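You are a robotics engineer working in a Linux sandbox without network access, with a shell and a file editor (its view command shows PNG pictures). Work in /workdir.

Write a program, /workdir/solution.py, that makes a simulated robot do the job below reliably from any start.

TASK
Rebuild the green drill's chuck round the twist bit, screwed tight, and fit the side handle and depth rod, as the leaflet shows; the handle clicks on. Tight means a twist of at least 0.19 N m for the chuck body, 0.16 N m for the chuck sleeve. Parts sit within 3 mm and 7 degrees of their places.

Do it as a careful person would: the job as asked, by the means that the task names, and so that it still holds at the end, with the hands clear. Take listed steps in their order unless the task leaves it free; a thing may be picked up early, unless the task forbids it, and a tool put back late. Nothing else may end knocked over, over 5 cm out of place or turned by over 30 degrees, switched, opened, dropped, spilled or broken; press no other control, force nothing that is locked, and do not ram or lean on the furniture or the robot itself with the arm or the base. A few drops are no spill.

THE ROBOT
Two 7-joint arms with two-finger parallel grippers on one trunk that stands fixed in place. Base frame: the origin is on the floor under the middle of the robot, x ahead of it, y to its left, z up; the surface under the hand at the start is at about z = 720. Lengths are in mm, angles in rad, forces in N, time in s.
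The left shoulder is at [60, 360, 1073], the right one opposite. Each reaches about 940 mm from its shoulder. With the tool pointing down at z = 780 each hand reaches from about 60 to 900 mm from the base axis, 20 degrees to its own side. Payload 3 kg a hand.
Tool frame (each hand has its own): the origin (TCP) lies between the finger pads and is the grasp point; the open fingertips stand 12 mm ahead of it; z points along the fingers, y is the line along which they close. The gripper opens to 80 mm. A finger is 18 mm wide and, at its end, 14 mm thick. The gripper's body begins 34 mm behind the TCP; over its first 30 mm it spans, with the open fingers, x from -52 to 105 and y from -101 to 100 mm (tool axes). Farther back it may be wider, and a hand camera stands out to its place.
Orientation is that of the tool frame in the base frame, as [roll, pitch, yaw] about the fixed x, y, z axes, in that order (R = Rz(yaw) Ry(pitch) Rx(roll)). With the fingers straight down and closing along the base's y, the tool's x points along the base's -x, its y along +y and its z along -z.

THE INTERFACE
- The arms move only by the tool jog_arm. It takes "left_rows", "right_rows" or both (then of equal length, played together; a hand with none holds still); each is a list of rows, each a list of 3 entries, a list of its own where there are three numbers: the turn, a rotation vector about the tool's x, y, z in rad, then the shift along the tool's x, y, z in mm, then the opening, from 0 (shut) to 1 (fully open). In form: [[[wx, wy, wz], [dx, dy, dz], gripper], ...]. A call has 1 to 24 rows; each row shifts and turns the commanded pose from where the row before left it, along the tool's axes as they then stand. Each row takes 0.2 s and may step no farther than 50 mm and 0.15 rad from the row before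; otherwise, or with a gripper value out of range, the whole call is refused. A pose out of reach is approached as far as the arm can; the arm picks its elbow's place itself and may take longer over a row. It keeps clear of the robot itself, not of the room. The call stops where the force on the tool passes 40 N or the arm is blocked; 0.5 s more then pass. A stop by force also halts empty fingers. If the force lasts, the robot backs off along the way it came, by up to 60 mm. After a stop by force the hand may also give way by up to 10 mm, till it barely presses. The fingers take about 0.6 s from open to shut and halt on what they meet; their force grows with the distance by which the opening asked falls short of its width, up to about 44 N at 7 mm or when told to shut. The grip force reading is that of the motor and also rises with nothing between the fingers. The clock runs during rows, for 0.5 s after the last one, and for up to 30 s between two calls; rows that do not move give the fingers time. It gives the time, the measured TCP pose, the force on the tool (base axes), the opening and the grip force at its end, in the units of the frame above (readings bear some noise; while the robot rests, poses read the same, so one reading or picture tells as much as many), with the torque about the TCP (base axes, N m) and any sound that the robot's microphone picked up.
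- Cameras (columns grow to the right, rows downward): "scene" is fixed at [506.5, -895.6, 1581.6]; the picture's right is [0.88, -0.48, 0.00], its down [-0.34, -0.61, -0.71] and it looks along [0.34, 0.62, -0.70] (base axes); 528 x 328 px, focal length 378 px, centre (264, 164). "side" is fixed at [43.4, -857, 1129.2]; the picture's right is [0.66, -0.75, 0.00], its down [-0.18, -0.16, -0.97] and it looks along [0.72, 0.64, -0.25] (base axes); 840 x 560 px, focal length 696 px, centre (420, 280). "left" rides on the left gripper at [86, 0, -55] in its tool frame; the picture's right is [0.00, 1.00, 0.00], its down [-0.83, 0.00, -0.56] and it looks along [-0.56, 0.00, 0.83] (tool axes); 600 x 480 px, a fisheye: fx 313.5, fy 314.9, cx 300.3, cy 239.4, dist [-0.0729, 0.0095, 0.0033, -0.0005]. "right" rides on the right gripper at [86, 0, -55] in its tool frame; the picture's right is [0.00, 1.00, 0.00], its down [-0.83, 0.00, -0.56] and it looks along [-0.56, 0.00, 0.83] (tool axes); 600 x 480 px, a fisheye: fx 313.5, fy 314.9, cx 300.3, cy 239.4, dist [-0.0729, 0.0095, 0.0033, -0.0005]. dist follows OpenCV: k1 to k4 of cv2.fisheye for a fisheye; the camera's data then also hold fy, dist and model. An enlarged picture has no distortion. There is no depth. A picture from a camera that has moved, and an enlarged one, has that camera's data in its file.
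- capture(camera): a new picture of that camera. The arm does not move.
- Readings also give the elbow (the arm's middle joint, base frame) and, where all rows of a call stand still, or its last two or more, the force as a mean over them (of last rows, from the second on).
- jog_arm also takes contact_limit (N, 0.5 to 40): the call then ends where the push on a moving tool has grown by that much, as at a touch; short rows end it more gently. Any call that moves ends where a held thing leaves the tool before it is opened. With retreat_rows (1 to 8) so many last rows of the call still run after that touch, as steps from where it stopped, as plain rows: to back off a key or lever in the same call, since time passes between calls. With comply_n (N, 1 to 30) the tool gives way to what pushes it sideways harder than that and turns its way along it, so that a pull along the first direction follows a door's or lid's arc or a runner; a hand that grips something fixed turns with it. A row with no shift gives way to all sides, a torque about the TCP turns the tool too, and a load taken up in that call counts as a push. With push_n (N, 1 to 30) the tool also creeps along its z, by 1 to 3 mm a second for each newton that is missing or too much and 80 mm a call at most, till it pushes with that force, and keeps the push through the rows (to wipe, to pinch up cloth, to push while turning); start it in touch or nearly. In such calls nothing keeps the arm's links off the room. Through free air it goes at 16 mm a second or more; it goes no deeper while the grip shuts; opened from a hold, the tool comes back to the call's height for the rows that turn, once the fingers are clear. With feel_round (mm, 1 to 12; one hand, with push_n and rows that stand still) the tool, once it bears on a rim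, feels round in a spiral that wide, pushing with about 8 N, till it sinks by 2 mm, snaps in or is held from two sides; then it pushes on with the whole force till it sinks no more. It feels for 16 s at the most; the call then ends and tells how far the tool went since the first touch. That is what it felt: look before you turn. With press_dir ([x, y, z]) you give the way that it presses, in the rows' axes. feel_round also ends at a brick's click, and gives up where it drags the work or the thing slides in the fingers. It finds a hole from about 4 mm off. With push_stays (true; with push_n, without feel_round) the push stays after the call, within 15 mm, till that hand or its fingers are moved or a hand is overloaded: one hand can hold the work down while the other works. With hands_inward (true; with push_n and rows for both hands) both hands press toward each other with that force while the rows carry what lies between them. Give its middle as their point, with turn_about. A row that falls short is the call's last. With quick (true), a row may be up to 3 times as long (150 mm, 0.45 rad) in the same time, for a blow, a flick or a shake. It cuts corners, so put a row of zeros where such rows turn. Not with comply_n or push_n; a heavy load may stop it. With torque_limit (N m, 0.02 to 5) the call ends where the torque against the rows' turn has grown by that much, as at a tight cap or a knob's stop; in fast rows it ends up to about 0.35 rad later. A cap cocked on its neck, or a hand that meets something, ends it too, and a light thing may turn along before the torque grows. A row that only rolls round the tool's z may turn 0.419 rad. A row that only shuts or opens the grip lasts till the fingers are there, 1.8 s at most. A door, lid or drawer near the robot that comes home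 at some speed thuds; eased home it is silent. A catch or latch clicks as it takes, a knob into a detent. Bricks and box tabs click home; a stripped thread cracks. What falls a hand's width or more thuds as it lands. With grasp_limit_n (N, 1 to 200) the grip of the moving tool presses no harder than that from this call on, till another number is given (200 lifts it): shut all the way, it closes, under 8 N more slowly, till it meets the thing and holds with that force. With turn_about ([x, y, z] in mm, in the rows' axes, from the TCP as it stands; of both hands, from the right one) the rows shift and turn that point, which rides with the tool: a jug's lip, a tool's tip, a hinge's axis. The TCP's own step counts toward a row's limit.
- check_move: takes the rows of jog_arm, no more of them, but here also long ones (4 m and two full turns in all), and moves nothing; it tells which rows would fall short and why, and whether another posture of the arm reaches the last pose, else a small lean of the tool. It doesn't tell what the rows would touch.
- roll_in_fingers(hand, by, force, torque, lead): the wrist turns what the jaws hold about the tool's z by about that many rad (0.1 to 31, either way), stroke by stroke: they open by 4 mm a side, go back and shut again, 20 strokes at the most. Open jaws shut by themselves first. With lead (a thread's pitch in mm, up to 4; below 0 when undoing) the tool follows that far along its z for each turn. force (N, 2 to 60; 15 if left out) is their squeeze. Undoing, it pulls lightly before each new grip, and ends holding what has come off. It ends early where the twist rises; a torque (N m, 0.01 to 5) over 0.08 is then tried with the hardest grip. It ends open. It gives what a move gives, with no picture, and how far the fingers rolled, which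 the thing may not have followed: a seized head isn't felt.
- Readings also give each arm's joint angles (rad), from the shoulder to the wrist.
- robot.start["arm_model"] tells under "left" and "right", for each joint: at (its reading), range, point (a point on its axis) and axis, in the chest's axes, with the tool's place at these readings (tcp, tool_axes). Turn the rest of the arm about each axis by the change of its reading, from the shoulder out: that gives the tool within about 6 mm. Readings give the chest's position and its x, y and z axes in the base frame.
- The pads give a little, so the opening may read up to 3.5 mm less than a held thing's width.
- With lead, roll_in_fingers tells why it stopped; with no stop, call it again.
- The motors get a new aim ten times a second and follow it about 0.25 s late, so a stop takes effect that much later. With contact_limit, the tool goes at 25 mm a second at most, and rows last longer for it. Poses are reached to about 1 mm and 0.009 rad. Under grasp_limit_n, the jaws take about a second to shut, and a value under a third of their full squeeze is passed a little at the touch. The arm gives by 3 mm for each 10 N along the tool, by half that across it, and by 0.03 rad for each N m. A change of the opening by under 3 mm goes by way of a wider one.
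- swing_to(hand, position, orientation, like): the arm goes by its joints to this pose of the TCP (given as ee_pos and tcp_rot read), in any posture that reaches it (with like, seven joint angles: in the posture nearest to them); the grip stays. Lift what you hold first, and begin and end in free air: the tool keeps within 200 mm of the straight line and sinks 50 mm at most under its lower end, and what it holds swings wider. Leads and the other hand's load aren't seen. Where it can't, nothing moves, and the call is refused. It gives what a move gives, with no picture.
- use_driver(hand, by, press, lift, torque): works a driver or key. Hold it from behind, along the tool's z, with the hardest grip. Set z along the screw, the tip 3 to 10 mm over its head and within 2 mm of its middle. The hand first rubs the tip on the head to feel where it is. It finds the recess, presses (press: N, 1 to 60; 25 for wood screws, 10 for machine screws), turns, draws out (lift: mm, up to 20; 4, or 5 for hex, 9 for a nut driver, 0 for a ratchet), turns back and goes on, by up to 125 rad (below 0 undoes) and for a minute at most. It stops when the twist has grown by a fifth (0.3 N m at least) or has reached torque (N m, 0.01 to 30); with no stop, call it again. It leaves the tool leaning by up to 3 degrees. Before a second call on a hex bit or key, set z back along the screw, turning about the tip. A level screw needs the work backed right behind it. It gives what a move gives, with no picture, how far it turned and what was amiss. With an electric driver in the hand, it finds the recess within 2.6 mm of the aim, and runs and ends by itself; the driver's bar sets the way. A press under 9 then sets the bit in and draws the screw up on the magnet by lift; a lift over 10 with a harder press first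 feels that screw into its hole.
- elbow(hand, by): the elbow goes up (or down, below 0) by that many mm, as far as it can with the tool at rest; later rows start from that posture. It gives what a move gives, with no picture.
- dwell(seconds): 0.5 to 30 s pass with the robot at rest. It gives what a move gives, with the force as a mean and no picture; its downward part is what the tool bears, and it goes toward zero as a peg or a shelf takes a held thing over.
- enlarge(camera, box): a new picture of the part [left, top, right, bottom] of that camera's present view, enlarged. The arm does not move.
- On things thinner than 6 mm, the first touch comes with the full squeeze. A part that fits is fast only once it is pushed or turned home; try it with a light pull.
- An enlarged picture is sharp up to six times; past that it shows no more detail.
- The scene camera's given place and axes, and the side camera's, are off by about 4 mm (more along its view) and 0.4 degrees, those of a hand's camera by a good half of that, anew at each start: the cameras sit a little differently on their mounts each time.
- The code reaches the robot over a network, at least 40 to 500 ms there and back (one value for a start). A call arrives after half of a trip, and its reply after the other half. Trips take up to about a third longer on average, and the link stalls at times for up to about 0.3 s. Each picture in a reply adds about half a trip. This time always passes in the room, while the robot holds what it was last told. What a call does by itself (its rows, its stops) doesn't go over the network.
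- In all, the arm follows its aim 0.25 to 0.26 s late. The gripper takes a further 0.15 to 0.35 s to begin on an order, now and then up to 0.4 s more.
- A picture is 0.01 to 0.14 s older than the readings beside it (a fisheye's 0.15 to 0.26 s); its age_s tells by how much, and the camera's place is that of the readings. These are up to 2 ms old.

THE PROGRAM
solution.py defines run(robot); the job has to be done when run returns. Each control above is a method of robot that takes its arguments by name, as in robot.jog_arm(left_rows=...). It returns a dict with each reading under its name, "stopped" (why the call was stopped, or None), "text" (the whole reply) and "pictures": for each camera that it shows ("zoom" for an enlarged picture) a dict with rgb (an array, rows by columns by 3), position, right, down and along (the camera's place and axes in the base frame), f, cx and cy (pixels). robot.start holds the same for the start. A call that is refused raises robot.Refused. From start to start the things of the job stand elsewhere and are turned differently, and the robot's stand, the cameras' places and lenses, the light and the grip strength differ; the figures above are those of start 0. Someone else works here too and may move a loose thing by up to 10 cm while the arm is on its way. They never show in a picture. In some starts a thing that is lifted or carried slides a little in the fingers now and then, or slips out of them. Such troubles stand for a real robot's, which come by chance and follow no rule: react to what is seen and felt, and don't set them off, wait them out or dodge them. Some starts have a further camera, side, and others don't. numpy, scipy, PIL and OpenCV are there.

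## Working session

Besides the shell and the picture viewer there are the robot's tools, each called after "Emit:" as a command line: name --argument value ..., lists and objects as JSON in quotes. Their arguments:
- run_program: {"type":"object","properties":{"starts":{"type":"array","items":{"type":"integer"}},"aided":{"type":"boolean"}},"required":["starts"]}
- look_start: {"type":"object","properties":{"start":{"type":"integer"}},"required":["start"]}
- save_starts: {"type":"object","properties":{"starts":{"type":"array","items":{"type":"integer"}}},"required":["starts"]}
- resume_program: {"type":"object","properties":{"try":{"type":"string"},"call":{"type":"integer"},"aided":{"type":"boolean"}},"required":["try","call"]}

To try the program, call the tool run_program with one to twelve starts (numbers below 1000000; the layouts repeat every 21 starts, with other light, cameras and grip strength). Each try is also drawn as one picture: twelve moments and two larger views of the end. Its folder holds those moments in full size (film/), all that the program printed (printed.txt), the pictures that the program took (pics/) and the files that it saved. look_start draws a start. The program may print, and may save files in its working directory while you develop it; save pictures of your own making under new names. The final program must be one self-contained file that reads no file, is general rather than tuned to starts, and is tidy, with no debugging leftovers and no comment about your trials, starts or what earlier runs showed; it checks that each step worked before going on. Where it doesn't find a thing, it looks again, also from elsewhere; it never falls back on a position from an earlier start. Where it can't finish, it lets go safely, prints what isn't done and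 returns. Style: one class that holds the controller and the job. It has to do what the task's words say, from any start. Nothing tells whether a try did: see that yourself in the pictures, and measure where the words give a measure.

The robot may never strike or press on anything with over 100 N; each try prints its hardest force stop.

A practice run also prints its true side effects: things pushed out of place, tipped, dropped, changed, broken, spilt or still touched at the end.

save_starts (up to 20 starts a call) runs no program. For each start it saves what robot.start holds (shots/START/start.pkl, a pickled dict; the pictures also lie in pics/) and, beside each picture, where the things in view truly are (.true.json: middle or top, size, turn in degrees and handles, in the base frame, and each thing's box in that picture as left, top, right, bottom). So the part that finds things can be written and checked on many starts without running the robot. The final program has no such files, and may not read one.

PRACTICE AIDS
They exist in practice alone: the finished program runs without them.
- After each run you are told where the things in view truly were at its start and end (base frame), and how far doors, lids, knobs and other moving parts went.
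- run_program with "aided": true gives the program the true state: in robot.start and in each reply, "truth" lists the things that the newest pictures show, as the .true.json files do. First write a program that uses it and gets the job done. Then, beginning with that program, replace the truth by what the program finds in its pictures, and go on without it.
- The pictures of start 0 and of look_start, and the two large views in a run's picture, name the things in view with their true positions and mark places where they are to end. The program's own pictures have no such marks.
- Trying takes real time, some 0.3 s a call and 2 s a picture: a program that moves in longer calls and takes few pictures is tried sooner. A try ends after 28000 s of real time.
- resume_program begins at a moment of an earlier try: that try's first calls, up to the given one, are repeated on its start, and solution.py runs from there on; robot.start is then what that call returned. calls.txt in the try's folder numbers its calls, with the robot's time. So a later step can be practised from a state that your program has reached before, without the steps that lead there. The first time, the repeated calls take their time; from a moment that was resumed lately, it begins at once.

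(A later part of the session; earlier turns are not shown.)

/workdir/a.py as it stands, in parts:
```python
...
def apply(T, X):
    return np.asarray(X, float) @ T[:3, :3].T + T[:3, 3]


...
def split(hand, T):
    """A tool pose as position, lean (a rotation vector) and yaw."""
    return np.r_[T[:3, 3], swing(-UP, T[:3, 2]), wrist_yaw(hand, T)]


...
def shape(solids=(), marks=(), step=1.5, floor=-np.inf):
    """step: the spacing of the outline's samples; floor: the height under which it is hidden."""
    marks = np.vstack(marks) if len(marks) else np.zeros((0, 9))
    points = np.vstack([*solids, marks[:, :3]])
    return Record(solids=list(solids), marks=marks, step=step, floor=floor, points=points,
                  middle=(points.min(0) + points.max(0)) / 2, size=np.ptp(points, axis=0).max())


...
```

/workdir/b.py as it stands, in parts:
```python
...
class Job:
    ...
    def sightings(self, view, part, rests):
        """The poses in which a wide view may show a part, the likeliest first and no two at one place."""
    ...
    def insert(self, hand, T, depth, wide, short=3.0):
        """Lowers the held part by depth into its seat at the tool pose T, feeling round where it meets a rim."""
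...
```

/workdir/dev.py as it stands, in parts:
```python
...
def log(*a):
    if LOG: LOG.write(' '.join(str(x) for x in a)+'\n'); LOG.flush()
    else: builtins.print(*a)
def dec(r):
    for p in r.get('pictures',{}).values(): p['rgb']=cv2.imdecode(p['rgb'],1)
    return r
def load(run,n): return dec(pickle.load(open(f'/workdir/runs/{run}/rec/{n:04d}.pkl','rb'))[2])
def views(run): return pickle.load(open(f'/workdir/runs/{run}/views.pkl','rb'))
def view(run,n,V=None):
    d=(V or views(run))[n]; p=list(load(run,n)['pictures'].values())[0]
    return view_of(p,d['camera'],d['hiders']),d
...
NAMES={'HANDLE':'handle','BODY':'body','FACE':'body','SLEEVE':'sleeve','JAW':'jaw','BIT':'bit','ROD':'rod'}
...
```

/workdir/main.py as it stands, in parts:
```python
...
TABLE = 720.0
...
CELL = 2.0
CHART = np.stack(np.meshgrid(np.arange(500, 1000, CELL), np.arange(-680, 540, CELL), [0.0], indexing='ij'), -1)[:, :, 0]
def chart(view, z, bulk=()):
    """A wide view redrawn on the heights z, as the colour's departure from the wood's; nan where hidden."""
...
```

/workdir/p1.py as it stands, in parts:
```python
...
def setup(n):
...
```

```bash
cd /workdir && ls runs | tail -30; cat p1.py; grep -h -E "DROP|FOUND|GIVEUP|TRUTH|>>>" runs/019_start0/log.txt | cut -c1-260
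```

```text
014_start0
014_start1
014_start13
014_start3
015_start0
015_start1
015_start13
015_start2
015_start5
015_start7
016_start1
016_start10
016_start11
016_start12
016_start15
016_start20
016_start22
016_start3
016_start43
016_start6
016_start8
016_start9
017_start4
018_start0
019_start0
019_start1
019_start13
019_start2
019_start3
019_start7
# offline planner test on all layouts
import pickle,json,glob,time,sys
from dev import *
LEAF={0:(932,-462,-88),1:(974,-264,-97),2:(968,-440,-93),3:(888,-409,-90),4:(962,-430,-104),5:(968,-458,-79),6:(967,-513,-99),7:(961,-274,-96),8:(1005,-288,-92),9:(901,-393,-105),10:(864,-381,-100),11:(952,-420,-85),12:(1035,-435,-90),13:(900,-285,-100),14:(944,-317,-99),15:(884,-285,-85),16:(882,-368,-102),17:(998,-392,-89),18:(965,-390,-104),19:(959,-380,-75)}
def setup(n):
    st=pickle.load(open(f'shots/{n}/start.pkl','rb')); j=Job(Record(start=st))
    tr={t['name']:t for t in json.load(open(f'shots/{n}/pics/000_scene.true.json'))['things']}
    off=100 if n in(1,7,8,9,15,17) else 50 if n in (4,13,19) else 0
    drill=j.drill=upright((780,-130+off,940),-90*DEG); rack=j.rack=upright((800,130+off,754),-90*DEG); leaflet=upright((*LEAF[n][:2],720),LEAF[n][2]*DEG)
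    j.bulk = [apply(drill, s) for s in DRILL_BULK] + [apply(rack, BURR), apply(leaflet, LEAFLET_BULK)]
    boards = [apply(drill, PLATE) - 3 * UP, apply(rack, RACK_BULK) - 3 * UP]
    j.fixtures = np.vstack([skin(j.bulk[:-1] + boards, 6), skin(j.bulk[-1:], 12) - 12 * leaflet[:3, 1]])
    for part, hole in zip([*j.jaws, j.bit, j.rod], HOLES): part.pose, part.depth = rack @ pose(hole), -hole[2]
    t=tr['side handle']; j.handle.pose=upright((*t['centre'][:2],720),t['yaw']*DEG)@pose((45.3,0,0))
    j.body.pose=upright((*tr['chuck body']['centre'][:2],720)); j.sleeve.pose=upright((*tr['chuck sleeve']['centre'][:2],720))
    def play(hand,poses,**o):
        T=poses[-1]; j.state[hand+'_ee_pos']=T[:3,3]; j.state[hand+'_tcp_rot']=Rot.from_matrix(T[:3,:3]).as_euler('xyz'); j.rows+=len(poses)
        r=j.clearance(hand,poses,j.width(hand),j.obstacles())[0]; j.minroom=min(j.minroom,r.min())
        if r.min()<2: print('   low',hand,len(poses),r.argmin(),r.min(),split(hand,poses[r.argmin()]))
    j.play=play; j.rows=0; j.minroom=99
    for h in SIDE: play(h,[HOME[h]])
    j.check_hold=lambda *a: None
    return j
def sim(j,part,goal,rise,hands=None):
    txt=''
    for _ in range(4):
        w,e,last=j.plan(part,goal); h=w.hand
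        a=split(h,w.place@w.grip.pose); b=split(h,e.place@w.grip.pose)
        j.minroom=99; j.opening[h]=min(80,w.grip.width+22); j.state[h+'_width']=j.opening[h]
        j.travel(h,raised(w.place@w.grip.pose,j.rises(part)[0])); d=part.depth; part.pose=None; part.depth=0
        j.held=Record(hand=h,part=part,grip=w.grip,hold=inv(w.grip.pose),place=e.place,last_leg=last); j.state[h+'_width']=w.grip.width
        j.play(h,[raised(w.place@w.grip.pose,d+14 if d else 45)]); j.hover(rise if last else 45,*([1] if part is j.bit or part is j.rod else []))
        j.held=None; part.pose=e.place; j.opening[h]=j.state[h+'_width']=min(80,w.grip.width+16); j.play(h,[j.within_reach(h,raised(e.place@w.grip.pose,25))])
        txt+=f" {h[0]}{([g is w.grip for g in part.grips]+[True]).index(True)}({a[6]/DEG:.0f}>{b[6]/DEG:.0f} c{w.cost:.1f},{e.cost:.1f} r{j.minroom:.0f})"
        if last: return txt
if __name__=='__main__':
  for n in map(int,sys.argv[1:]):
    j=setup(n); D=j.drill; B=upright(D[:3,3]+3.85*UP,n*17*DEG); t0=time.time(); out=[]
    goals=[(D@pose((0,0,-22)),52,None),(raised(B,6),22,j.stroke(185,-88)),*[(B@upright(yaw=k*120*DEG)@pose((SLOT,0,24)),36,None) for k in range(3)],(raised(B,18),46,None),(raised(B,16),104,j.stroke(192,117)),(D@pose((LUG,0,-22+RING_TOP-30)),45,None)]
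    for part,(g,r,hs) in zip(j.parts,goals):
        try: out.append(part.name.split()[1]+sim(j,part,g,r,hs))
        except RuntimeError as e: out.append('FAIL '+str(e)); j.held=None; [j.play(h,[HOME[h]]) for h in SIDE]
        part.pose=B if part is j.body else raised(g,-6) if 'jaw' in part.name else g
    print(n,f'{time.time()-t0:.0f}s rows{j.rows}',' | '.join(out),flush=True)
DROP chuck body [ 726.34 -442.2   764.53] yaw-0.2 tilt0.2 last_leg True
>>> 65 Trouble: the chuck body slipped (induced)
TRUTH chuck body heard  last [ 726.31 -442.26  781.03] [([803.0, -440.0, 736.0], 166.0, 0, [720.0, 753.0])]
FOUND chuck body [ 802.49 -440.26  736.85] up [-0. -0.  1.] axis [0. 0. 1.] [([803.0, -440.0, 736.0], 166.0, 0, [720.0, 753.0])] t18
DROP chuck body [ 686.69 -130.75 1006.66] yaw-10.0 tilt0.5 last_leg True
>>> 86 Trouble: the chuck body slipped (induced)
TRUTH chuck body heard thud last [ 686.67 -130.62 1023.16] [([652.0, -125.0, 736.0], 177.0, 0, [720.0, 753.0])]
FOUND chuck body [ 651.69 -125.02  736.98] up [0. 0. 1.] axis [-0. -0.  1.] [([652.0, -125.0, 736.0], 177.0, 0, [720.0, 753.0])] t19
DROP chuck jaw [650.9  -42.41 885.62] yaw32.0 tilt1.8 last_leg True
>>> 149 Trouble: the chuck jaw slipped (induced)
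TRUTH chuck jaw heard  last [649.59 -43.15 901.58] [([646.0, -8.0, 736.0], 13.0, 0, [720.0, 752.0]), ([775.0, 131.0, 761.0], -90.0, 0, [745.0, 777.0]), ([775.0, 81.0, 761.0], -90.0, 0, [745.0, 777.0])]
FOUND chuck jaw [646.4   -8.88 735.98] up [-0.   -0.01  1.  ] axis [0.   0.01 1.  ] [([646.0, -8.0, 736.0], 13.0, 0, [720.0, 752.0]), ([775.0, 131.0, 761.0], -90.0, 0, [745.0, 777.0]), ([775.0, 81.0, 761.0], -90.0, 0, [745.0, 777.0])] t20
DROP chuck jaw [ 654.48 -120.13 1050.09] yaw75.8 tilt0.3 last_leg True
>>> 170 Trouble: the chuck jaw slipped (induced)
TRUTH chuck jaw heard thud last [ 654.15 -121.07 1066.1 ] [([652.0, -114.0, 736.0], 69.0, 0, [720.0, 752.0]), ([775.0, 131.0, 761.0], -90.0, 0, [745.0, 777.0]), ([775.0, 81.0, 761.0], -90.0, 0, [745.0, 777.0])]
FOUND chuck jaw [ 652.1  -114.44  735.81] up [ 0. -0.  1.] axis [-0. -0.  1.] [([652.0, -114.0, 736.0], 69.0, 0, [720.0, 752.0]), ([775.0, 131.0, 761.0], -90.0, 0, [745.0, 777.0]), ([775.0, 81.0, 761.0], -90.0, 0, [745.0, 777.0])] t383
DROP chuck jaw [648.48  77.03 789.93] yaw22.5 tilt0.2 last_leg False
>>> 291 Trouble: the chuck jaw slipped (induced)
TRUTH chuck jaw heard  last [647.51  76.63 805.92] [([782.0, -122.0, 983.0], 75.0, 0, [967.0, 999.0]), ([629.0, 86.0, 725.0], -1.0, 83, [718.0, 732.0]), ([775.0, 81.0, 761.0], -90.0, 0, [745.0, 777.0])]
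FOUND chuck jaw [629.33  86.24 725.25] up [ 0.99 -0.    0.13] axis [-0.99  0.01  0.13] [([782.0, -122.0, 983.0], 75.0, 0, [967.0, 999.0]), ([629.0, 86.0, 725.0], -1.0, 83, [718.0, 732.0]), ([775.0, 81.0, 761.0], -90.0, 0, [745.0, 777.0])] t19
DROP chuck jaw [646.3   81.8  770.43] yaw-34.0 tilt82.2 last_leg False
>>> 313 Trouble: the chuck jaw slipped (induced)
TRUTH chuck jaw heard  last [630.36  83.1  771.61] [([782.0, -122.0, 983.0], 75.0, 0, [967.0, 999.0]), ([630.0, 87.0, 725.0], -1.0, 83, [718.0, 732.0]), ([775.0, 81.0, 761.0], -90.0, 0, [745.0, 777.0])]
FOUND chuck jaw [630.19  86.56 724.8 ] up [ 0.99 -0.01  0.14] axis [-0.99  0.01  0.14] [([782.0, -122.0, 983.0], 75.0, 0, [967.0, 999.0]), ([630.0, 87.0, 725.0], -1.0, 83, [718.0, 732.0]), ([775.0, 81.0, 761.0], -90.0, 0, [745.0, 777.0])] t20
>>> 342 Trouble: the chuck jaw had to be moved into the open
TRUTH chuck jaw heard  last [647.41  15.99 724.99] [([782.0, -122.0, 983.0], 75.0, 0, [967.0, 999.0]), ([648.0, 16.0, 725.0], 1.0, 83, [718.0, 732.0]), ([775.0, 81.0, 761.0], -90.0, 0, [745.0, 777.0])]
FOUND chuck jaw [647.44  16.15 724.72] up [0.99 0.   0.14] axis [-0.99 -0.03  0.14] [([782.0, -122.0, 983.0], 75.0, 0, [967.0, 999.0]), ([648.0, 16.0, 725.0], 1.0, 83, [718.0, 732.0]), ([775.0, 81.0, 761.0], -90.0, 0, [745.0, 777.0])] t26
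DROP chuck jaw [648.76 -27.12 933.98] yaw-56.9 tilt0.2 last_leg True
>>> 419 Trouble: the chuck jaw slipped (induced)
TRUTH chuck jaw heard thud last [648.19 -26.23 949.98] [([782.0, -122.0, 983.0], 75.0, 0, [967.0, 999.0]), ([772.0, -132.0, 983.0], -164.0, 0, [967.0, 999.0]), ([636.0, 30.0, 725.0], -63.0, 83, [718.0, 732.0])]
FOUND chuck jaw [636.41  30.93 724.93] up [ 0.99 -0.    0.13] axis [-0.45  0.88  0.13] [([782.0, -122.0, 983.0], 75.0, 0, [967.0, 999.0]), ([772.0, -132.0, 983.0], -164.0, 0, [967.0, 999.0]), ([636.0, 30.0, 725.0], -63.0, 83, [718.0, 732.0])] t24
DROP chuck jaw [651.39 -72.43 930.22] yaw-100.7 tilt2.3 last_leg True
>>> 460 Trouble: the chuck jaw slipped (induced)
TRUTH chuck jaw heard thud last [651.62 -70.79 946.17] [([782.0, -122.0, 983.0], 75.0, 0, [967.0, 999.0]), ([772.0, -132.0, 983.0], -164.0, 0, [967.0, 999.0]), ([640.0, -76.0, 725.0], 67.0, 90, [720.0, 730.0])]
FOUND chuck jaw [639.79 -76.66 724.89] up [-1.  0. -0.] axis [-0.39 -0.92 -0.  ] [([782.0, -122.0, 983.0], 75.0, 0, [967.0, 999.0]), ([772.0, -132.0, 983.0], -164.0, 0, [967.0, 999.0]), ([640.0, -76.0, 725.0], 67.0, 90, [720.0, 730.0])] t18
DROP twist bit [826.22 131.13 758.24] yaw-49.8 tilt0.2 last_leg True
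>>> 537 Trouble: the twist bit slipped (induced)
TRUTH twist bit heard  last [826.08 131.2  804.73] [([825.0, 130.0, 772.0], -90.0, 0, [726.0, 819.0])]
FOUND twist bit [ 721.16 -272.4   723.31] up [1. 0. 0.] axis [-0. -1.  0.] [([825.0, 130.0, 772.0], -90.0, 0, [726.0, 819.0])] t222
>>> 618 Trouble: the twist bit cannot be gripped where it lies
GIVEUP fit_bit the twist bit cannot be gripped where it lies
DROP chuck sleeve [ 701.58 -510.93  763.71] yaw69.9 tilt0.1 last_leg True
>>> 627 Trouble: the chuck sleeve slipped (induced)
TRUTH chuck sleeve heard  last [ 701.59 -510.95  781.71] [([702.0, -511.0, 738.0], -21.0, 0, [720.0, 756.0])]
FOUND chuck sleeve [ 701.96 -510.58  737.78] up [ 0. -0.  1.] axis [-0.  0.  1.] [([702.0, -511.0, 738.0], -21.0, 0, [720.0, 756.0])] t21
```

View /workdir/start0/pics/000_side.png

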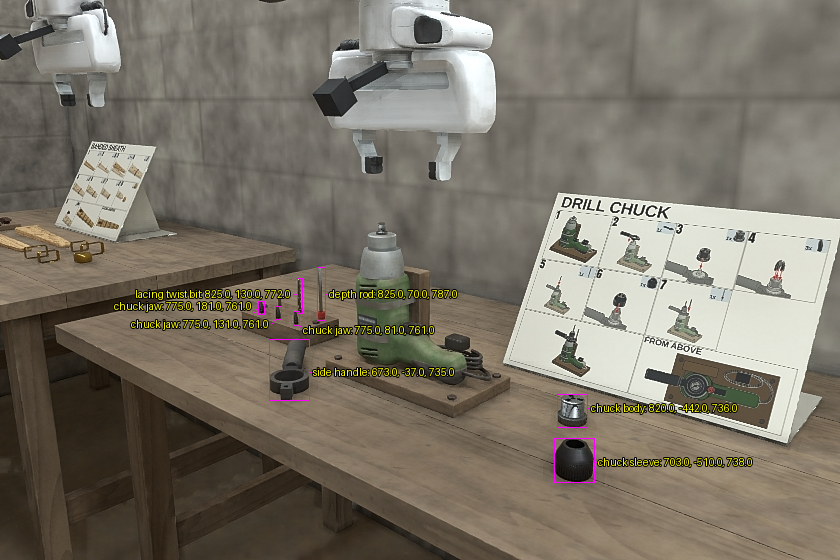

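```bash
cd /workdir && cat > i0.py <<'EOF'
# collects the inspect views of runs into a test set
from dev import *
import re
cases=[]
for run in sys.argv[2:]:
    V=views(run); L=open(f'runs/{run}/log.txt').read().split('\n')
    fits={}
    for l in L:
        m=re.match(r'  fit (\d+) inspect (\w+) ',l)
        if m: fits.setdefault(int(m[1]),m[2])
    cur=[]
    for n in sorted(V):
        if 'inspect' in V[n]['stack']:
            cur.append(n)
            if n in fits:
                cases.append(dict(run=run,ns=cur,form=fits[n],truth=V[n]['truth'])); cur=[]
pickle.dump(cases,open(sys.argv[1],'wb'))
for i,c in enumerate(cases):
    V=views(c['run']); vs=[view(c['run'],n,V)[0] for n in c['ns']]
    # point nearest to the central rays at table level
    ps=[]
    for v in vs:
        h,w=v.log.shape[:2]; d=v.camera[:3,:3]@np.r_[(np.array([w/2,h/2])-v.centre)/v.f,1]; ps.append(v.camera[:3,3]+d*(728-v.camera[2,3])/d[2])
    p=np.mean(ps,0); c['aim']=p
    t=[t for t in c['truth'] if NAMES[c['form']] in t['name']]; t=min(t,key=lambda t:np.linalg.norm(p-t['centre'])) if t else None
    c['t']=t
    print(i,c['run'][4:],c['ns'],c['form'],p.round(),t and (t['centre'],t['yaw'],t['tilt']))
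pickle.dump(cases,open(sys.argv[1],'wb'))
EOF
python i0.py tmp/cases19.pkl 019_start{0,1,2,3,7,13} | cut -c1-150
```

```text
0 start0 [73, 76] BODY [ 796. -439.  728.] ([803.0, -440.0, 736.0], 166.0, 0)
1 start0 [94, 98] BODY [ 654. -124.  728.] ([652.0, -125.0, 736.0], 177.0, 0)
2 start0 [157, 160] JAW [645.  -7. 728.] ([646.0, -8.0, 736.0], 13.0, 0)
3 start0 [178, 181] JAW [ 654. -117.  728.] ([652.0, -114.0, 736.0], 69.0, 0)
4 start0 [184, 187] JAW [728. -67. 728.] ([652.0, -114.0, 736.0], 69.0, 0)
5 start0 [193, 196] JAW [ 726. -136.  728.] ([652.0, -114.0, 736.0], 69.0, 0)
6 start0 [205, 208] JAW [ 657. -121.  728.] ([652.0, -114.0, 736.0], 69.0, 0)
7 start0 [211, 214] JAW [ 652. -104.  728.] ([652.0, -114.0, 736.0], 69.0, 0)
8 start0 [221, 224] JAW [ 541. -179.  728.] ([652.0, -114.0, 736.0], 69.0, 0)
9 start0 [238, 241] JAW [ 654. -105.  728.] ([652.0, -114.0, 736.0], 69.0, 0)
10 start0 [244, 247] JAW [ 658. -120.  728.] ([652.0, -114.0, 736.0], 69.0, 0)
11 start0 [299, 302] JAW [633.  83. 728.] ([629.0, 86.0, 725.0], -1.0, 83)
12 start0 [321, 324] JAW [628.  90. 728.] ([630.0, 87.0, 725.0], -1.0, 83)
13 start0 [351, 354] JAW [646.  20. 728.] ([648.0, 16.0, 725.0], 1.0, 83)
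14 start0 [428, 431] JAW [637.  32. 728.] ([636.0, 30.0, 725.0], -63.0, 83)
15 start0 [468, 471] JAW [638. -73. 728.] ([640.0, -76.0, 725.0], 67.0, 90)
16 start0 [545, 548] BIT [752. 142. 728.] ([825.0, 130.0, 772.0], -90.0, 0)
17 start0 [552, 556] BIT [762. -53. 728.] ([825.0, 130.0, 772.0], -90.0, 0)
18 start0 [564, 567] BIT [525. 247. 728.] ([825.0, 130.0, 772.0], -90.0, 0)
19 start0 [570, 574] BIT [853.  80. 728.] ([825.0, 130.0, 772.0], -90.0, 0)
20 start0 [580, 583] BIT [753. 109. 728.] ([825.0, 130.0, 772.0], -90.0, 0)
21 start0 [590, 594] BIT [ 859. -266.  728.] ([825.0, 130.0, 772.0], -90.0, 0)
22 start0 [599] BIT [ 839. -125.  728.] ([825.0, 130.0, 772.0], -90.0, 0)
23 start0 [607, 610] BIT [525. 233. 728.] ([825.0, 130.0, 772.0], -90.0, 0)
24 start0 [615, 618] BIT [ 718. -267.  728.] ([825.0, 130.0, 772.0], -90.0, 0)
25 start0 [635, 638] SLEEVE [ 703. -503.  728.] ([702.0, -511.0, 738.0], -21.0, 0)
26 start1 [47, 48, 51, 52] HANDLE [653. 324. 728.] ([691.0, 372.0, 735.0], 16.0, 0)
27 start1 [81, 84] BODY [663. -28. 728.] ([655.0, -37.0, 736.0], 65.0, 0)
28 start1 [105, 108] BODY [705.  42. 728.] ([701.0, 48.0, 736.0], 13.0, 0)
29 start1 [169, 172] JAW [639. 244. 728.] ([642.0, 244.0, 723.0], -173.0, 90)
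30 start1 [192, 195] JAW [639. 246. 728.] ([642.0, 244.0, 723.0], -173.0, 90)
31 start1 [239, 242] JAW [723.  23. 728.] ([642.0, 244.0, 723.0], -173.0, 90)
32 start1 [246, 249] JAW [855. 155. 728.] ([642.0, 244.0, 723.0], -173.0, 90)
33 start1 [256, 259] JAW [727. -36. 728.] ([778.0, -38.0, 983.0], -106.0, 0)
34 start1 [262, 265] JAW [726. -16. 728.] ([778.0, -38.0, 983.0], -106.0, 0)
35 start1 [274, 277] JAW [727. -64. 728.] ([778.0, -38.0, 983.0], -106.0, 0)
36 start1 [281, 284] JAW [723.   1. 728.] ([642.0, 244.0, 723.0], -173.0, 90)
37 start1 [292, 295] JAW [ 862. -136.  728.] ([778.0, -38.0, 983.0], -106.0, 0)
38 start1 [299, 302] JAW [ 739. -219.  728.] ([778.0, -38.0, 983.0], -106.0, 0)
39 start1 [312, 315] JAW [735.  38. 728.] ([642.0, 244.0, 723.0], -173.0, 90)
40 start1 [318, 321] JAW [810.  -3. 728.] ([788.0, -28.0, 983.0], 12.0, 0)
41 start1 [329, 332] JAW [747.  -9. 728.] ([778.0, -38.0, 983.0], -106.0, 0)
42 start1 [338, 341] JAW [733.  43. 728.] ([642.0, 244.0, 723.0], -173.0, 90)
43 start1 [344, 347] JAW [759.  46. 728.] ([642.0, 244.0, 723.0], -173.0, 90)
44 start1 [363, 366] BIT [650. 219. 728.] ([656.0, 220.0, 723.0], 96.0, 90)
45 start1 [371, 374] BIT [730. -60. 728.] ([656.0, 220.0, 723.0], 96.0, 90)
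46 start1 [381, 384] BIT [642. 261. 728.] ([656.0, 220.0, 723.0], 96.0, 90)
47 start1 [390, 393] BIT [780.  29. 728.] ([656.0, 220.0, 723.0], 96.0, 90)
48 start1 [401, 404] BIT [ 864. -155.  728.] ([656.0, 220.0, 723.0], 96.0, 90)
49 start1 [408, 411] BIT [ 780. -211.  728.] ([656.0, 220.0, 723.0], 96.0, 90)
50 start1 [421, 424] BIT [531. 238. 728.] ([656.0, 220.0, 723.0], 96.0, 90)
51 start1 [435, 438] BIT [799. 318. 728.] ([656.0, 220.0, 723.0], 96.0, 90)
52 start2 [41, 42, 45, 46] HANDLE [ 612. -105.  728.] ([635.0, -111.0, 735.0], -42.0, 0)
53 start2 [139, 142] JAW [651.  19. 728.] ([653.0, 22.0, 736.0], -180.0, 0)
54 start2 [164, 167] JAW [728. -65. 728.] ([775.0, 81.0, 761.0], -90.0, 0)
55 start2 [171, 175] JAW [854.  56. 728.] ([775.0, 81.0, 761.0], -90.0, 0)
56 start2 [183, 186] JAW [ 727. -170.  728.] ([775.0, 81.0, 761.0], -90.0, 0)
57 start2 [195, 199] JAW [766. -53. 728.] ([775.0, 81.0, 761.0], -90.0, 0)
58 start2 [206, 210] JAW [ 741. -324.  728.] ([784.0, -133.0, 985.0], -98.0, 90)
59 start2 [213, 216] JAW [ 805. -282.  728.] ([784.0, -133.0, 985.0], -98.0, 90)
60 start2 [227, 230] JAW [736. -58. 728.] ([775.0, 81.0, 761.0], -90.0, 0)
61 start2 [236, 240] JAW [745. -88. 728.] ([775.0, 81.0, 761.0], -90.0, 0)
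62 start2 [248, 251] JAW [ 726. -137.  728.] ([775.0, 81.0, 761.0], -90.0, 0)
63 start2 [269, 272] JAW [700.  20. 728.] ([612.0, 57.0, 723.0], 51.0, 90)
64 start2 [275, 278] JAW [750.  48. 728.] ([612.0, 57.0, 723.0], 51.0, 90)
65 start2 [287, 290] JAW [610.  59. 728.] ([612.0, 57.0, 723.0], 51.0, 90)
66 start2 [313, 316] JAW [635.   9. 728.] ([638.0, 10.0, 723.0], -42.0, 90)
67 start2 [332, 335] BIT [ 737. -107.  728.] ([677.0, -179.0, 723.0], 24.0, 90)
68 start2 [338, 341] BIT [ 673. -180.  728.] ([677.0, -179.0, 723.0], 24.0, 90)
69 start2 [362, 365] BIT [629. 161. 728.] ([638.0, 157.0, 723.0], 56.0, 90)
70 start3 [52, 53, 57, 58] HANDLE [658. -80. 728.] ([652.0, -76.0, 753.0], -92.0, 17)
71 start3 [62, 63, 66] HANDLE [ 773. -187.  728.] ([652.0, -76.0, 753.0], -92.0, 17)
72 start3 [72, 73, 76, 77] HANDLE [ 630. -139.  728.] ([652.0, -76.0, 753.0], -92.0, 17)
73 start3 [86, 87, 90, 91] HANDLE [ 710. -140.  728.] ([652.0, -76.0, 753.0], -92.0, 17)
74 start3 [98, 99, 103, 104] HANDLE [ 617. -150.  728.] ([652.0, -76.0, 753.0], -92.0, 17)
75 start3 [111, 112, 115, 116] HANDLE [672. -58. 728.] ([652.0, -76.0, 753.0], -92.0, 17)
76 start3 [119, 120, 123] HANDLE [ 775. -172.  728.] ([652.0, -76.0, 753.0], -92.0, 17)
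77 start3 [132, 133, 136, 137] HANDLE [ 626. -127.  728.] ([652.0, -76.0, 753.0], -92.0, 17)
78 start3 [143, 144, 148, 149] HANDLE [ 713. -157.  728.] ([652.0, -76.0, 753.0], -92.0, 17)
79 start3 [167, 170] BODY [ 659. -154.  728.] ([656.0, -159.0, 736.0], -32.0, 0)
80 start3 [173, 176] BODY [660.  -3. 728.] ([656.0, -159.0, 736.0], -32.0, 0)
81 start3 [187, 190] BODY [ 672. -172.  728.] ([656.0, -159.0, 736.0], -32.0, 0)
82 start3 [196, 199] BODY [ 647. -132.  728.] ([656.0, -159.0, 736.0], -32.0, 0)
83 start3 [211, 214] BODY [ 649. -180.  728.] ([656.0, -159.0, 736.0], -32.0, 0)
84 start3 [220, 223] BODY [ 657. -171.  728.] ([656.0, -159.0, 736.0], -32.0, 0)
85 start3 [232, 235] BODY [ 674. -184.  728.] ([656.0, -159.0, 736.0], -32.0, 0)
86 start3 [238, 242] BODY [ 656. -118.  728.] ([656.0, -159.0, 736.0], -32.0, 0)
87 start7 [48, 49, 52, 53] HANDLE [702. 187. 728.] ([703.0, 183.0, 735.0], -87.0, 0)
88 start7 [95, 96, 99, 100] HANDLE [643. 140. 728.] ([649.0, 141.0, 734.0], 61.0, 165)
89 start7 [105, 106, 109] HANDLE [782. -64. 728.] ([649.0, 141.0, 734.0], 61.0, 165)
90 start7 [116, 117, 120, 121] HANDLE [688. 206. 728.] ([649.0, 141.0, 734.0], 61.0, 165)
91 start7 [127, 128, 131] HANDLE [813. -17. 728.] ([649.0, 141.0, 734.0], 61.0, 165)
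92 start7 [138, 141] HANDLE [864. -94. 728.] ([649.0, 141.0, 734.0], 61.0, 165)
93 start7 [145, 146, 149, 150] HANDLE [645. 120. 728.] ([649.0, 141.0, 734.0], 61.0, 165)
94 start7 [166, 167, 170, 171] HANDLE [ 781. -181.  728.] ([649.0, 141.0, 734.0], 61.0, 165)
95 start7 [287, 290] JAW [654.  -5. 728.] ([655.0, -3.0, 736.0], 178.0, 0)
96 start7 [307, 310] JAW [681. -35. 728.] ([678.0, -40.0, 736.0], -105.0, 0)
97 start7 [331, 334] JAW [616. -17. 728.] ([618.0, -16.0, 725.0], 150.0, 83)
98 start7 [384, 387] SLEEVE [664. -98. 728.] ([663.0, -104.0, 738.0], 53.0, 0)
99 start7 [411, 414] SLEEVE [616.  71. 728.] ([780.0, -30.0, 983.0], 68.0, 0)
100 start7 [419, 422] SLEEVE [ 872. -657.  728.] ([780.0, -30.0, 983.0], 68.0, 0)
101 start7 [429, 432] SLEEVE [613.  59. 728.] ([780.0, -30.0, 983.0], 68.0, 0)
102 start7 [435, 438] SLEEVE [824. 132. 728.] ([780.0, -30.0, 983.0], 68.0, 0)
103 start7 [445, 448] SLEEVE [ 872. -689.  728.] ([780.0, -30.0, 983.0], 68.0, 0)
104 start7 [455] SLEEVE [854. -32. 728.] ([780.0, -30.0, 983.0], 68.0, 0)
105 start7 [459, 462] SLEEVE [628.  54. 728.] ([780.0, -30.0, 983.0], 68.0, 0)
106 start7 [470, 473] SLEEVE [ 767. -686.  728.] ([780.0, -30.0, 983.0], 68.0, 0)
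107 start7 [485, 489] SLEEVE [778. 117. 728.] ([780.0, -30.0, 983.0], 68.0, 0)
108 start7 [493, 496] SLEEVE [ 818. -217.  728.] ([780.0, -30.0, 983.0], 68.0, 0)
109 start7 [503, 507] SLEEVE [826.  36. 728.] ([780.0, -30.0, 983.0], 68.0, 0)
110 start13 [88, 91] JAW [651.  68. 728.] ([650.0, 72.0, 736.0], -1.0, 0)
111 start13 [111, 114] JAW [ 685. -107.  728.] ([684.0, -109.0, 723.0], -10.0, 90)
112 start13 [162, 165] JAW [627. 117. 728.] ([630.0, 115.0, 723.0], -118.0, 90)
113 start13 [198, 201] JAW [650.  67. 728.] ([649.0, 70.0, 736.0], 94.0, 0)
114 start13 [268, 271] SLEEVE [ 739. -406.  728.] ([745.0, -411.0, 738.0], -129.0, 0)
```

```bash
cd /workdir && cat > i1.py <<'EOF'
from dev import *
import sys
items=[]
for a in sys.argv[2:]:
    r,ns=a.split(':'); items+=[(r,int(n)) for n in ns.split(',')]
rows=[]
for run,n in items:
    v,d=view(run,n); p=list(load(run,n)['pictures'].values())[0]
    im=p['rgb'][:,:,::-1].copy()
    t=v.log[...,2]-v.log[...,0]; h,w=t.shape; med=np.median(t[h//4:3*h//4,w//4:3*w//4])
    g=cv2.cvtColor(np.clip((t-med)/0.3*255,0,255).astype(np.uint8),cv2.COLOR_GRAY2BGR)
    cv2.putText(im,f'{run[4:]} {n} med{med:.2f}',(4,18),0,.6,(0,255,255),2)
    rows.append(np.vstack([cv2.resize(x,(600,480)) for x in (im,g)]))
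cv2.imwrite(sys.argv[1],np.hstack(rows))
EOF
python - <<'EOF'
import sys; sys.path.insert(0,'/workdir')
from dev import *
for run in ['019_start0','019_start1','019_start2','019_start13']:
    V=views(run); print(run,[n for n in V if 'locate' in V[n]['stack'] and 'inspect' not in V[n]['stack']])
EOF
python i1.py tmp/s.png 019_start0:175 019_start1:360 019_start2:266
```

```text
019_start0 [70, 91, 154, 175, 190, 201, 218, 227, 231, 235, 296, 318, 348, 424, 465, 542, 560, 577, 587, 603, 632]
019_start1 [44, 78, 101, 166, 189, 235, 253, 270, 289, 305, 309, 325, 335, 360, 377, 387, 398, 414, 418, 428, 432]
019_start2 [38, 136, 161, 180, 191, 203, 219, 223, 233, 244, 266, 283, 310, 329, 359]
019_start13 [85, 108, 159, 195, 265]
```

View /workdir/tmp/s.png

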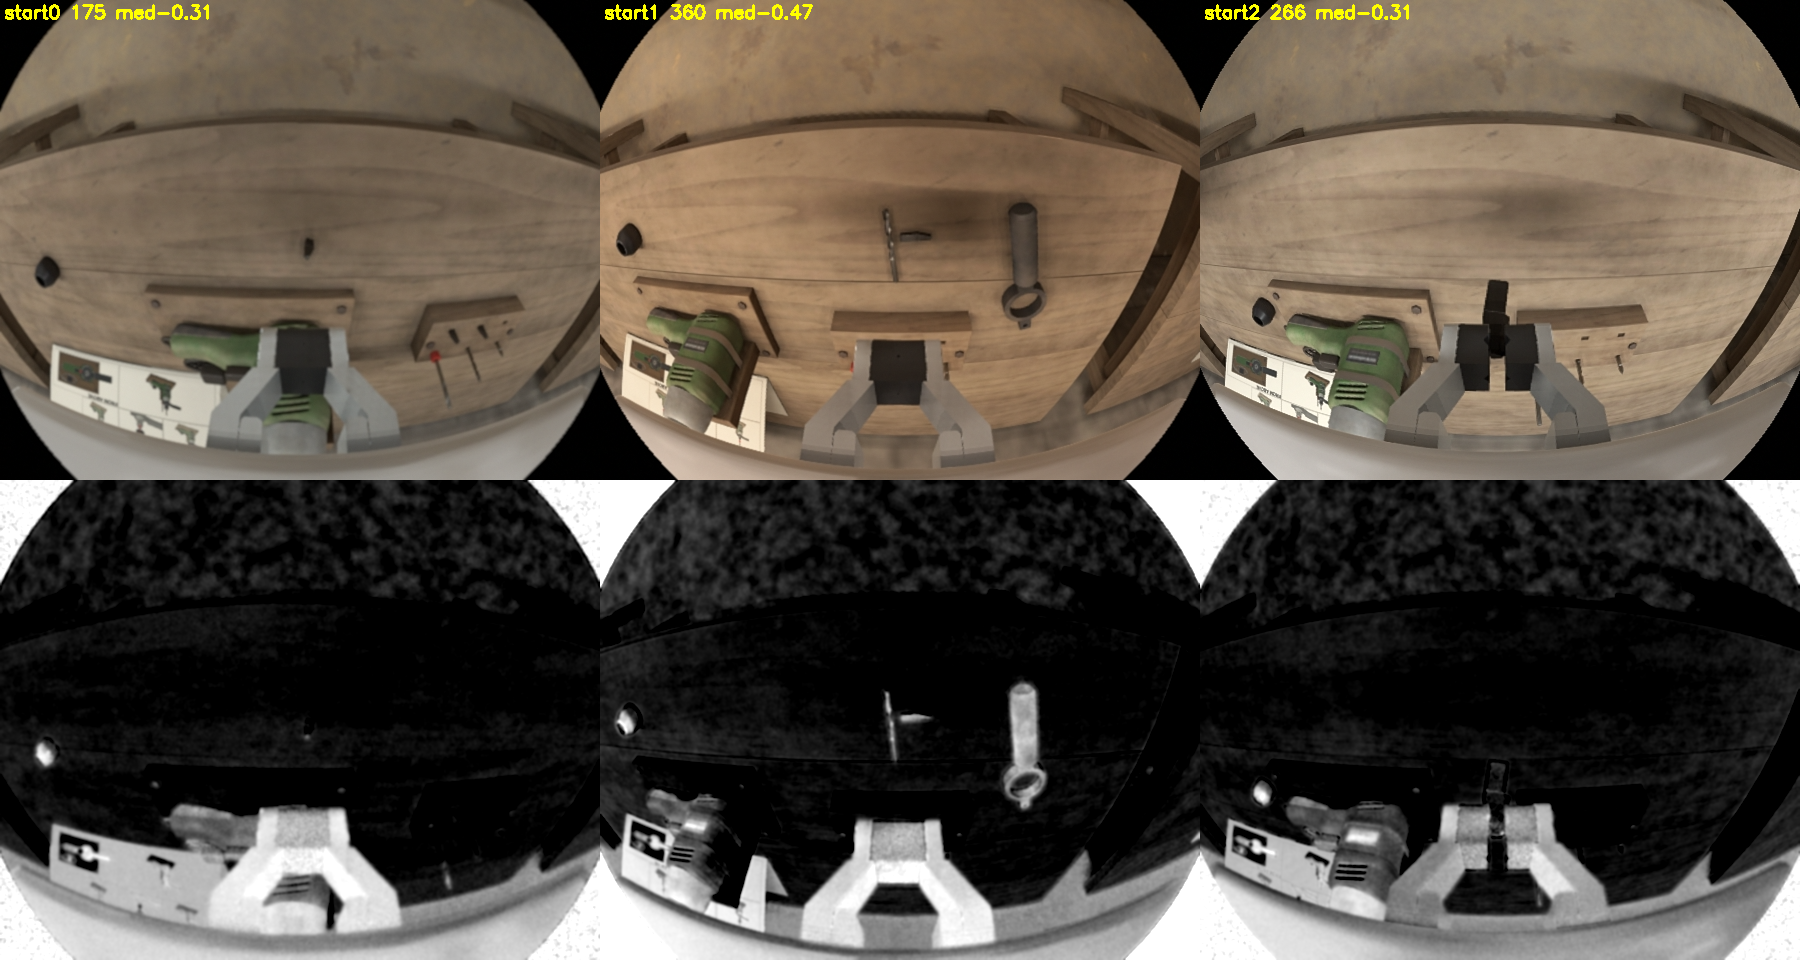

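```bash
cd /workdir && cat > i2.py <<'EOF'
# wide-view candidates: rank of the true one
from p1 import *
import re
def cases(runs):
    out=[]
    for run in runs:
        V=views(run); L=open(f'runs/{run}/log.txt').read().split('\n'); cur=None; n=0; T={}
        for l in L:
            m=re.match(r'#(\d+) ',l)
            if m: n=int(m[1])
            if l.startswith('TRUTH'):
                m=re.match(r'TRUTH (\w+ \w+) heard \w* ?last (\[.*?\]|None) (\[.*)',l); T[n]=(m[1],None if m[2]=='None' else np.array(m[2][1:-1].split(),float),eval(m[3]))
        for k in V:
            if 'locate' in V[k]['stack'] and 'inspect' not in V[k]['stack']:
                t=T[max(q for q in T if q<k)]
                loose=[x for x in t[2] if x[3][0]<760 and not (abs(x[0][0]-775)<1 and x[0][2]==761) and x[0][2]!=772]
                out.append((run,k,t[0],t[1],loose,V[k]['truth']))
    return out
if __name__=='__main__':
  C=cases(sys.argv[1:]); tot=[]
  for run,k,name,last,loose,truth in C:
    if not loose: continue
    j=setup(int(run.split('start')[1])%21); part=[p for p in j.parts if p.name==name][0]
    for p in j.parts: p.pose=None
    part.last_seen=None; v=view(run,k)[0]; t0=time.process_time(); txt=''
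    others=[t for t in truth if t['name'].split()[-1] in('handle','body','sleeve','jaw','bit','rod') and list(t['centre']) not in [x[0] for x in loose]]
    rank=0; hit=None
    for P in islice(j.sightings(v,part,part.rests),12):
        c=apply(P,part.form.middle); d=min(np.linalg.norm(c[:2]-x[0][:2]) for x in loose)
        if d<10+.2*part.form.size:
            x=min(loose,key=lambda x:np.linalg.norm(c[:2]-x[0][:2])); hit=(rank,d); txt+=f' HIT d{d:.0f} tilt{np.degrees(np.arccos(P[2,2])):.0f}/{x[2]}'; break
        if any(np.linalg.norm(c[:2]-t['centre'][:2])<(85 if 'handle' in t['name'] else 30) for t in others): continue
        rank+=1; txt+=f' {c[:2].round()}'
    tot.append(hit[0] if hit else 9)
    print(run[4:],k,name,'rank',hit and hit[0],txt[-110:],f'{time.process_time()-t0:.1f}s',flush=True)
  print(np.bincount(tot))
EOF
python i2.py 019_start{0,1,2,3,7,13}
```

```text
Traceback (most recent call last):
  File "/workdir/i2.py", line 20, in <module>
    C=cases(sys.argv[1:]); tot=[]
  File "/workdir/i2.py", line 12, in cases
    m=re.match(r'TRUTH (\w+ \w+) heard \w* ?last (\[.*?\]|None) (\[.*)',l); T[n]=(m[1],None if m[2]=='None' else np.array(m[2][1:-1].split(),float),eval(m[3]))
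                                                                                  ~^^^
TypeError: 'NoneType' object is not subscriptable
```

```bash
cd /workdir && sed -i 's/heard \\w\* ?last/heard .*?last/' i2.py && grep -h TRUTH runs/019_start*/log.txt | cut -c1-80 | sort | uniq | head -50 | awk '{print $1,$2,$3,$4,$5,$6}' | sort | uniq -c; python i2.py 019_start{0,1,2,3,7,13}
```

```text
      1 TRUTH chuck body heard last [
      4 TRUTH chuck body heard thud last
      3 TRUTH chuck jaw heard last [
      1 TRUTH chuck jaw heard last [600.59
      1 TRUTH chuck jaw heard last [630.36
      1 TRUTH chuck jaw heard last [647.41
      1 TRUTH chuck jaw heard last [647.51
      1 TRUTH chuck jaw heard last [649.59
      1 TRUTH chuck jaw heard last [649.82
      1 TRUTH chuck jaw heard last [649.99
      1 TRUTH chuck jaw heard last [651.63
      1 TRUTH chuck jaw heard last [651.72
      1 TRUTH chuck jaw heard last [652.35
      1 TRUTH chuck jaw heard last [652.54
      1 TRUTH chuck jaw heard last [654.76
      6 TRUTH chuck jaw heard thud last
      3 TRUTH chuck sleeve heard last [
      1 TRUTH chuck sleeve heard thud last
      1 TRUTH side handle heard last [655.94
      1 TRUTH side handle heard last [691.47
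      1 TRUTH side handle heard last [710.19
      1 TRUTH side handle heard thud last
      1 TRUTH side handle heard thud, thud
      1 TRUTH twist bit heard last [628.98
      1 TRUTH twist bit heard last [653.97
      1 TRUTH twist bit heard last [826.08
      1 TRUTH twist bit heard thud last
start0 70 chuck body rank 0  HIT d11 tilt100/0 1.1s
start0 91 chuck body rank 0  HIT d1 tilt100/0 1.4s
start0 154 chuck jaw rank 0  HIT d4 tiltnan/0 4.1s
start0 175 chuck jaw rank 0  HIT d2 tilt0/0 3.7s
start0 190 chuck jaw rank 0  HIT d4 tilt0/0 4.0s
start0 201 chuck jaw rank 0  HIT d8 tilt82/0 4.8s
start0 218 chuck jaw rank 0  HIT d2 tilt0/0 4.0s
start0 227 chuck jaw rank 0  HIT d2 tilt0/0 4.8s
start0 231 chuck jaw rank 0  HIT d10 tilt90/0 4.7s
start0 235 chuck jaw rank 0  HIT d9 tilt90/0 4.4s
start0 296 chuck jaw rank 0  HIT d1 tilt0/83 4.3s
start0 318 chuck jaw rank 2  [778. 198.] [744. 202.] HIT d1 tilt90/83 3.8s
start0 348 chuck jaw rank 0  HIT d2 tilt90/83 4.2s
start0 424 chuck jaw rank 0  HIT d2 tilt90/83 3.6s
start0 465 chuck jaw rank 0  HIT d0 tilt90/90 3.5s
start0 632 chuck sleeve rank 0  HIT d5 tilt90/0 0.9s
start1 44 side handle rank 0  HIT d4 tilt0/0 1.5s
start1 78 chuck body rank 0  HIT d1 tilt100/0 1.3s
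start1 101 chuck body rank 0  HIT d1 tilt100/0 1.5s
start1 166 chuck jaw rank 9 6.] [754.  46.] [744. 154.] [ 908. -348.] [ 712. -190.] [714.  44.] [ 908. -416.] [714. -60.] HIT d2 tilt90/90 4.6s
start1 189 chuck jaw rank 0  HIT d2 tilt90/90 5.1s
start1 235 chuck jaw rank 0  HIT d4 tilt82/90 3.2s
start1 253 chuck jaw rank 0  HIT d2 tilt82/90 3.3s
start1 270 chuck jaw rank 0  HIT d2 tilt90/90 4.8s
start1 289 chuck jaw rank None 88.] [536. 134.] [ 538. -322.] [ 770. -222.] [ 854. -220.] [536. -12.] [ 858. -166.] [536. -38.] [ 538. -134.] 3.0s
start1 305 chuck jaw rank 0  HIT d2 tilt82/90 3.0s
start1 309 chuck jaw rank 0  HIT d2 tilt82/90 2.9s
start1 325 chuck jaw rank None -224.] [ 762. -222.] [ 918. -436.] [874. -26.] [716. -54.] [760. 122.] [ 644. -138.] [ 796. -220.] [718. -22.] 2.9s
start1 335 chuck jaw rank 0  HIT d0 tilt90/90 3.1s
start1 360 twist bit rank 5  [720. -64.] [720.  -4.] [ 720. -110.] [766.  42.] [ 720. -160.] HIT d2 tilt90/90 0.6s
start1 377 twist bit rank 5  [720. -66.] [ 720. -124.] [848. 202.] [958. 352.] [880. 246.] HIT d0 tilt90/90 0.7s
start1 387 twist bit rank 2  [780.  42.] [862. 166.] HIT d0 tilt90/90 0.9s
start1 398 twist bit rank None .] [980.   4.] [ 944. -398.] [ 952. -110.] [862. -82.] [ 940. -244.] [ 972. -156.] [ 944. -196.] [ 622. -138.] 1.0s
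start1 414 twist bit rank 3  [946. 270.] [856. 196.] [890. 224.] HIT d2 tilt90/90 0.8s
start1 418 twist bit rank 1  [770.  42.] HIT d4 tilt90/90 0.7s
start1 428 twist bit rank None 52.] [ 932. -390.] [962. -52.] [ 952. -156.] [ 822. -216.] [ 948. -274.] [ 946. -216.] [734.  22.] [984.  -4.] 0.6s
start1 432 twist bit rank 4  [806. 318.] [768.  44.] [960. 102.] [ 972. -508.] HIT d3 tilt90/90 0.9s
start2 38 side handle rank 0  HIT d7 tilt0/0 1.0s
start2 136 chuck jaw rank 3  [780. 192.] [828. 220.] [ 748. -312.] HIT d5 tilt0/0 4.5s
start2 266 chuck jaw rank None 828. 220.] [780. 192.] [748. 202.] [744.  54.] [ 714. -302.] [842.  20.] [696.  22.] [778. 222.] [ 954. -656.] 4.6s
start2 283 chuck jaw rank None  [854.  62.] [820. 238.] [922. 254.] [866. 116.] [750. 196.] [852.  96.] [ 716. -310.] [786. 186.] [950. 208.] 4.1s
start2 310 chuck jaw rank 0  HIT d3 tilt82/90 4.7s
start2 329 twist bit rank 5  [ 720. -168.] [ 720. -220.] [908. 118.] [958. 146.] [856.  88.] HIT d1 tilt90/90 0.8s
start2 359 twist bit rank 1  [ 720. -172.] HIT d1 tilt90/90 0.9s
start3 49 side handle rank 0  HIT d2 tilt0/17 1.4s
start3 69 side handle rank 0  HIT d16 tilt0/17 1.4s
start3 82 side handle rank 0  HIT d8 tilt0/17 1.4s
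start3 95 side handle rank 0  HIT d13 tilt0/17 1.4s
start3 108 side handle rank 0  HIT d9 tilt0/17 1.5s
start3 128 side handle rank 0  HIT d11 tilt0/17 1.5s
start3 140 side handle rank 0  HIT d18 tilt0/17 1.4s
start3 155 side handle rank 0  HIT d12 tilt0/17 1.5s
start3 164 chuck body rank 1  [806. 476.] HIT d4 tilt100/0 1.2s
start3 179 chuck body rank 1  [802. 480.] HIT d5 tilt100/0 1.0s
start3 183 chuck body rank 2  [546. 508.] [ 670. -174.] HIT d14 tilt100/0 1.2s
start3 193 chuck body rank 0  HIT d9 tilt0/0 1.0s
start3 202 chuck body rank 0  HIT d1 tilt100/0 1.1s
start3 207 chuck body rank None  [ 644. -180.] [852. -62.] [744. -48.] [826. -56.] [798. -54.] [532. 142.] 1.2s
start3 217 chuck body rank 0  HIT d13 tilt0/0 1.3s
start3 228 chuck body rank 5  [654.  12.] [546. 512.] [738. -44.] [ 672. -186.] [824. -50.] HIT d6 tilt100/0 1.3s
start7 45 side handle rank 0  HIT d3 tilt0/0 1.0s
start7 92 side handle rank 0  HIT d3 tilt0/165 1.2s
start7 112 side handle rank 0  HIT d5 tilt0/165 1.3s
start7 124 side handle rank 0  HIT d3 tilt0/165 1.3s
start7 135 side handle rank 0  HIT d29 tilt0/165 1.4s
start7 155 side handle rank 0  HIT d1 tilt0/165 1.5s
start7 159 side handle rank 0  HIT d3 tilt0/165 1.1s
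start7 163 side handle rank None  [ 714. -354.] [ 794. -220.] [ 664. -296.] [ 650. -386.] [ 780. -412.] [ 820. -352.] 0.9s
start7 175 side handle rank 0  HIT d1 tilt0/165 0.9s
start7 284 chuck jaw rank 6  [826. 332.] [862. 160.] [778. 286.] [712.  34.] [858. 254.] [884. 200.] HIT d5 tilt0/0 3.5s
start7 304 chuck jaw rank 1  [820. 334.] HIT d4 tilt0/0 3.2s
start7 328 chuck jaw rank 1  [830. 332.] HIT d2 tilt90/83 3.0s
start7 381 chuck sleeve rank 0  HIT d8 tilt90/0 0.7s
start13 85 chuck jaw rank 2  [830. 270.] [780. 242.] HIT d2 tiltnan/0 3.7s
start13 159 chuck jaw rank 0  HIT d2 tilt90/90 4.7s
start13 195 chuck jaw rank 0  HIT d1 tilt0/0 4.8s
start13 265 chuck sleeve rank 0  HIT d11 tilt90/0 1.1s
[50  6  4  2  1  4  1  0  0  9]/workdir/i2.py:31: RuntimeWarning: invalid value encountered in arccos
  x=min(loose,key=lambda x:np.linalg.norm(c[:2]-x[0][:2])); hit=(rank,d); txt+=f' HIT d{d:.0f} tilt{np.degrees(np.arccos(P[2,2])):.0f}/{x[2]}'; break
```

```bash
cd /workdir && cat > i3.py <<'EOF'
from p1 import *
import main
rows=[]
main.CHART=np.stack(np.meshgrid(np.arange(460, 1160, CELL), np.arange(-900, 700, CELL), [0.0], indexing='ij'), -1)[:, :, 0]
for a in sys.argv[2:]:
    run,n=a.split(':'); v=view(run,int(n))[0]; j=setup(int(run.split('start')[1])%21)
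    c=chart(v,TABLE+0*main.CHART[...,0]); im=np.nan_to_num(np.clip(np.exp(c)*np.array([140,120,100]),0,255)).astype(np.uint8)[::-1,::-1,::-1].copy()
    for x in range(500,1160,100): cv2.putText(im,str(x),(0,int((1160-x)/2)),0,.35,(0,255,255),1)
    for y in range(-800,700,100): cv2.putText(im,'|%d'%(j.drill[1,3]-y),(int((700-y)/2)-2,345),0,.35,(0,255,255),1)
    rows.append(im)
cv2.imwrite(sys.argv[1],np.vstack([np.hstack(rows[i:i+2]) for i in range(0,len(rows),2)]))
EOF
python i3.py tmp/s.png 019_start1:398 019_start1:414 019_start1:377 019_start2:283 019_start7:284 019_start1:428
```

```text
(no output)
```

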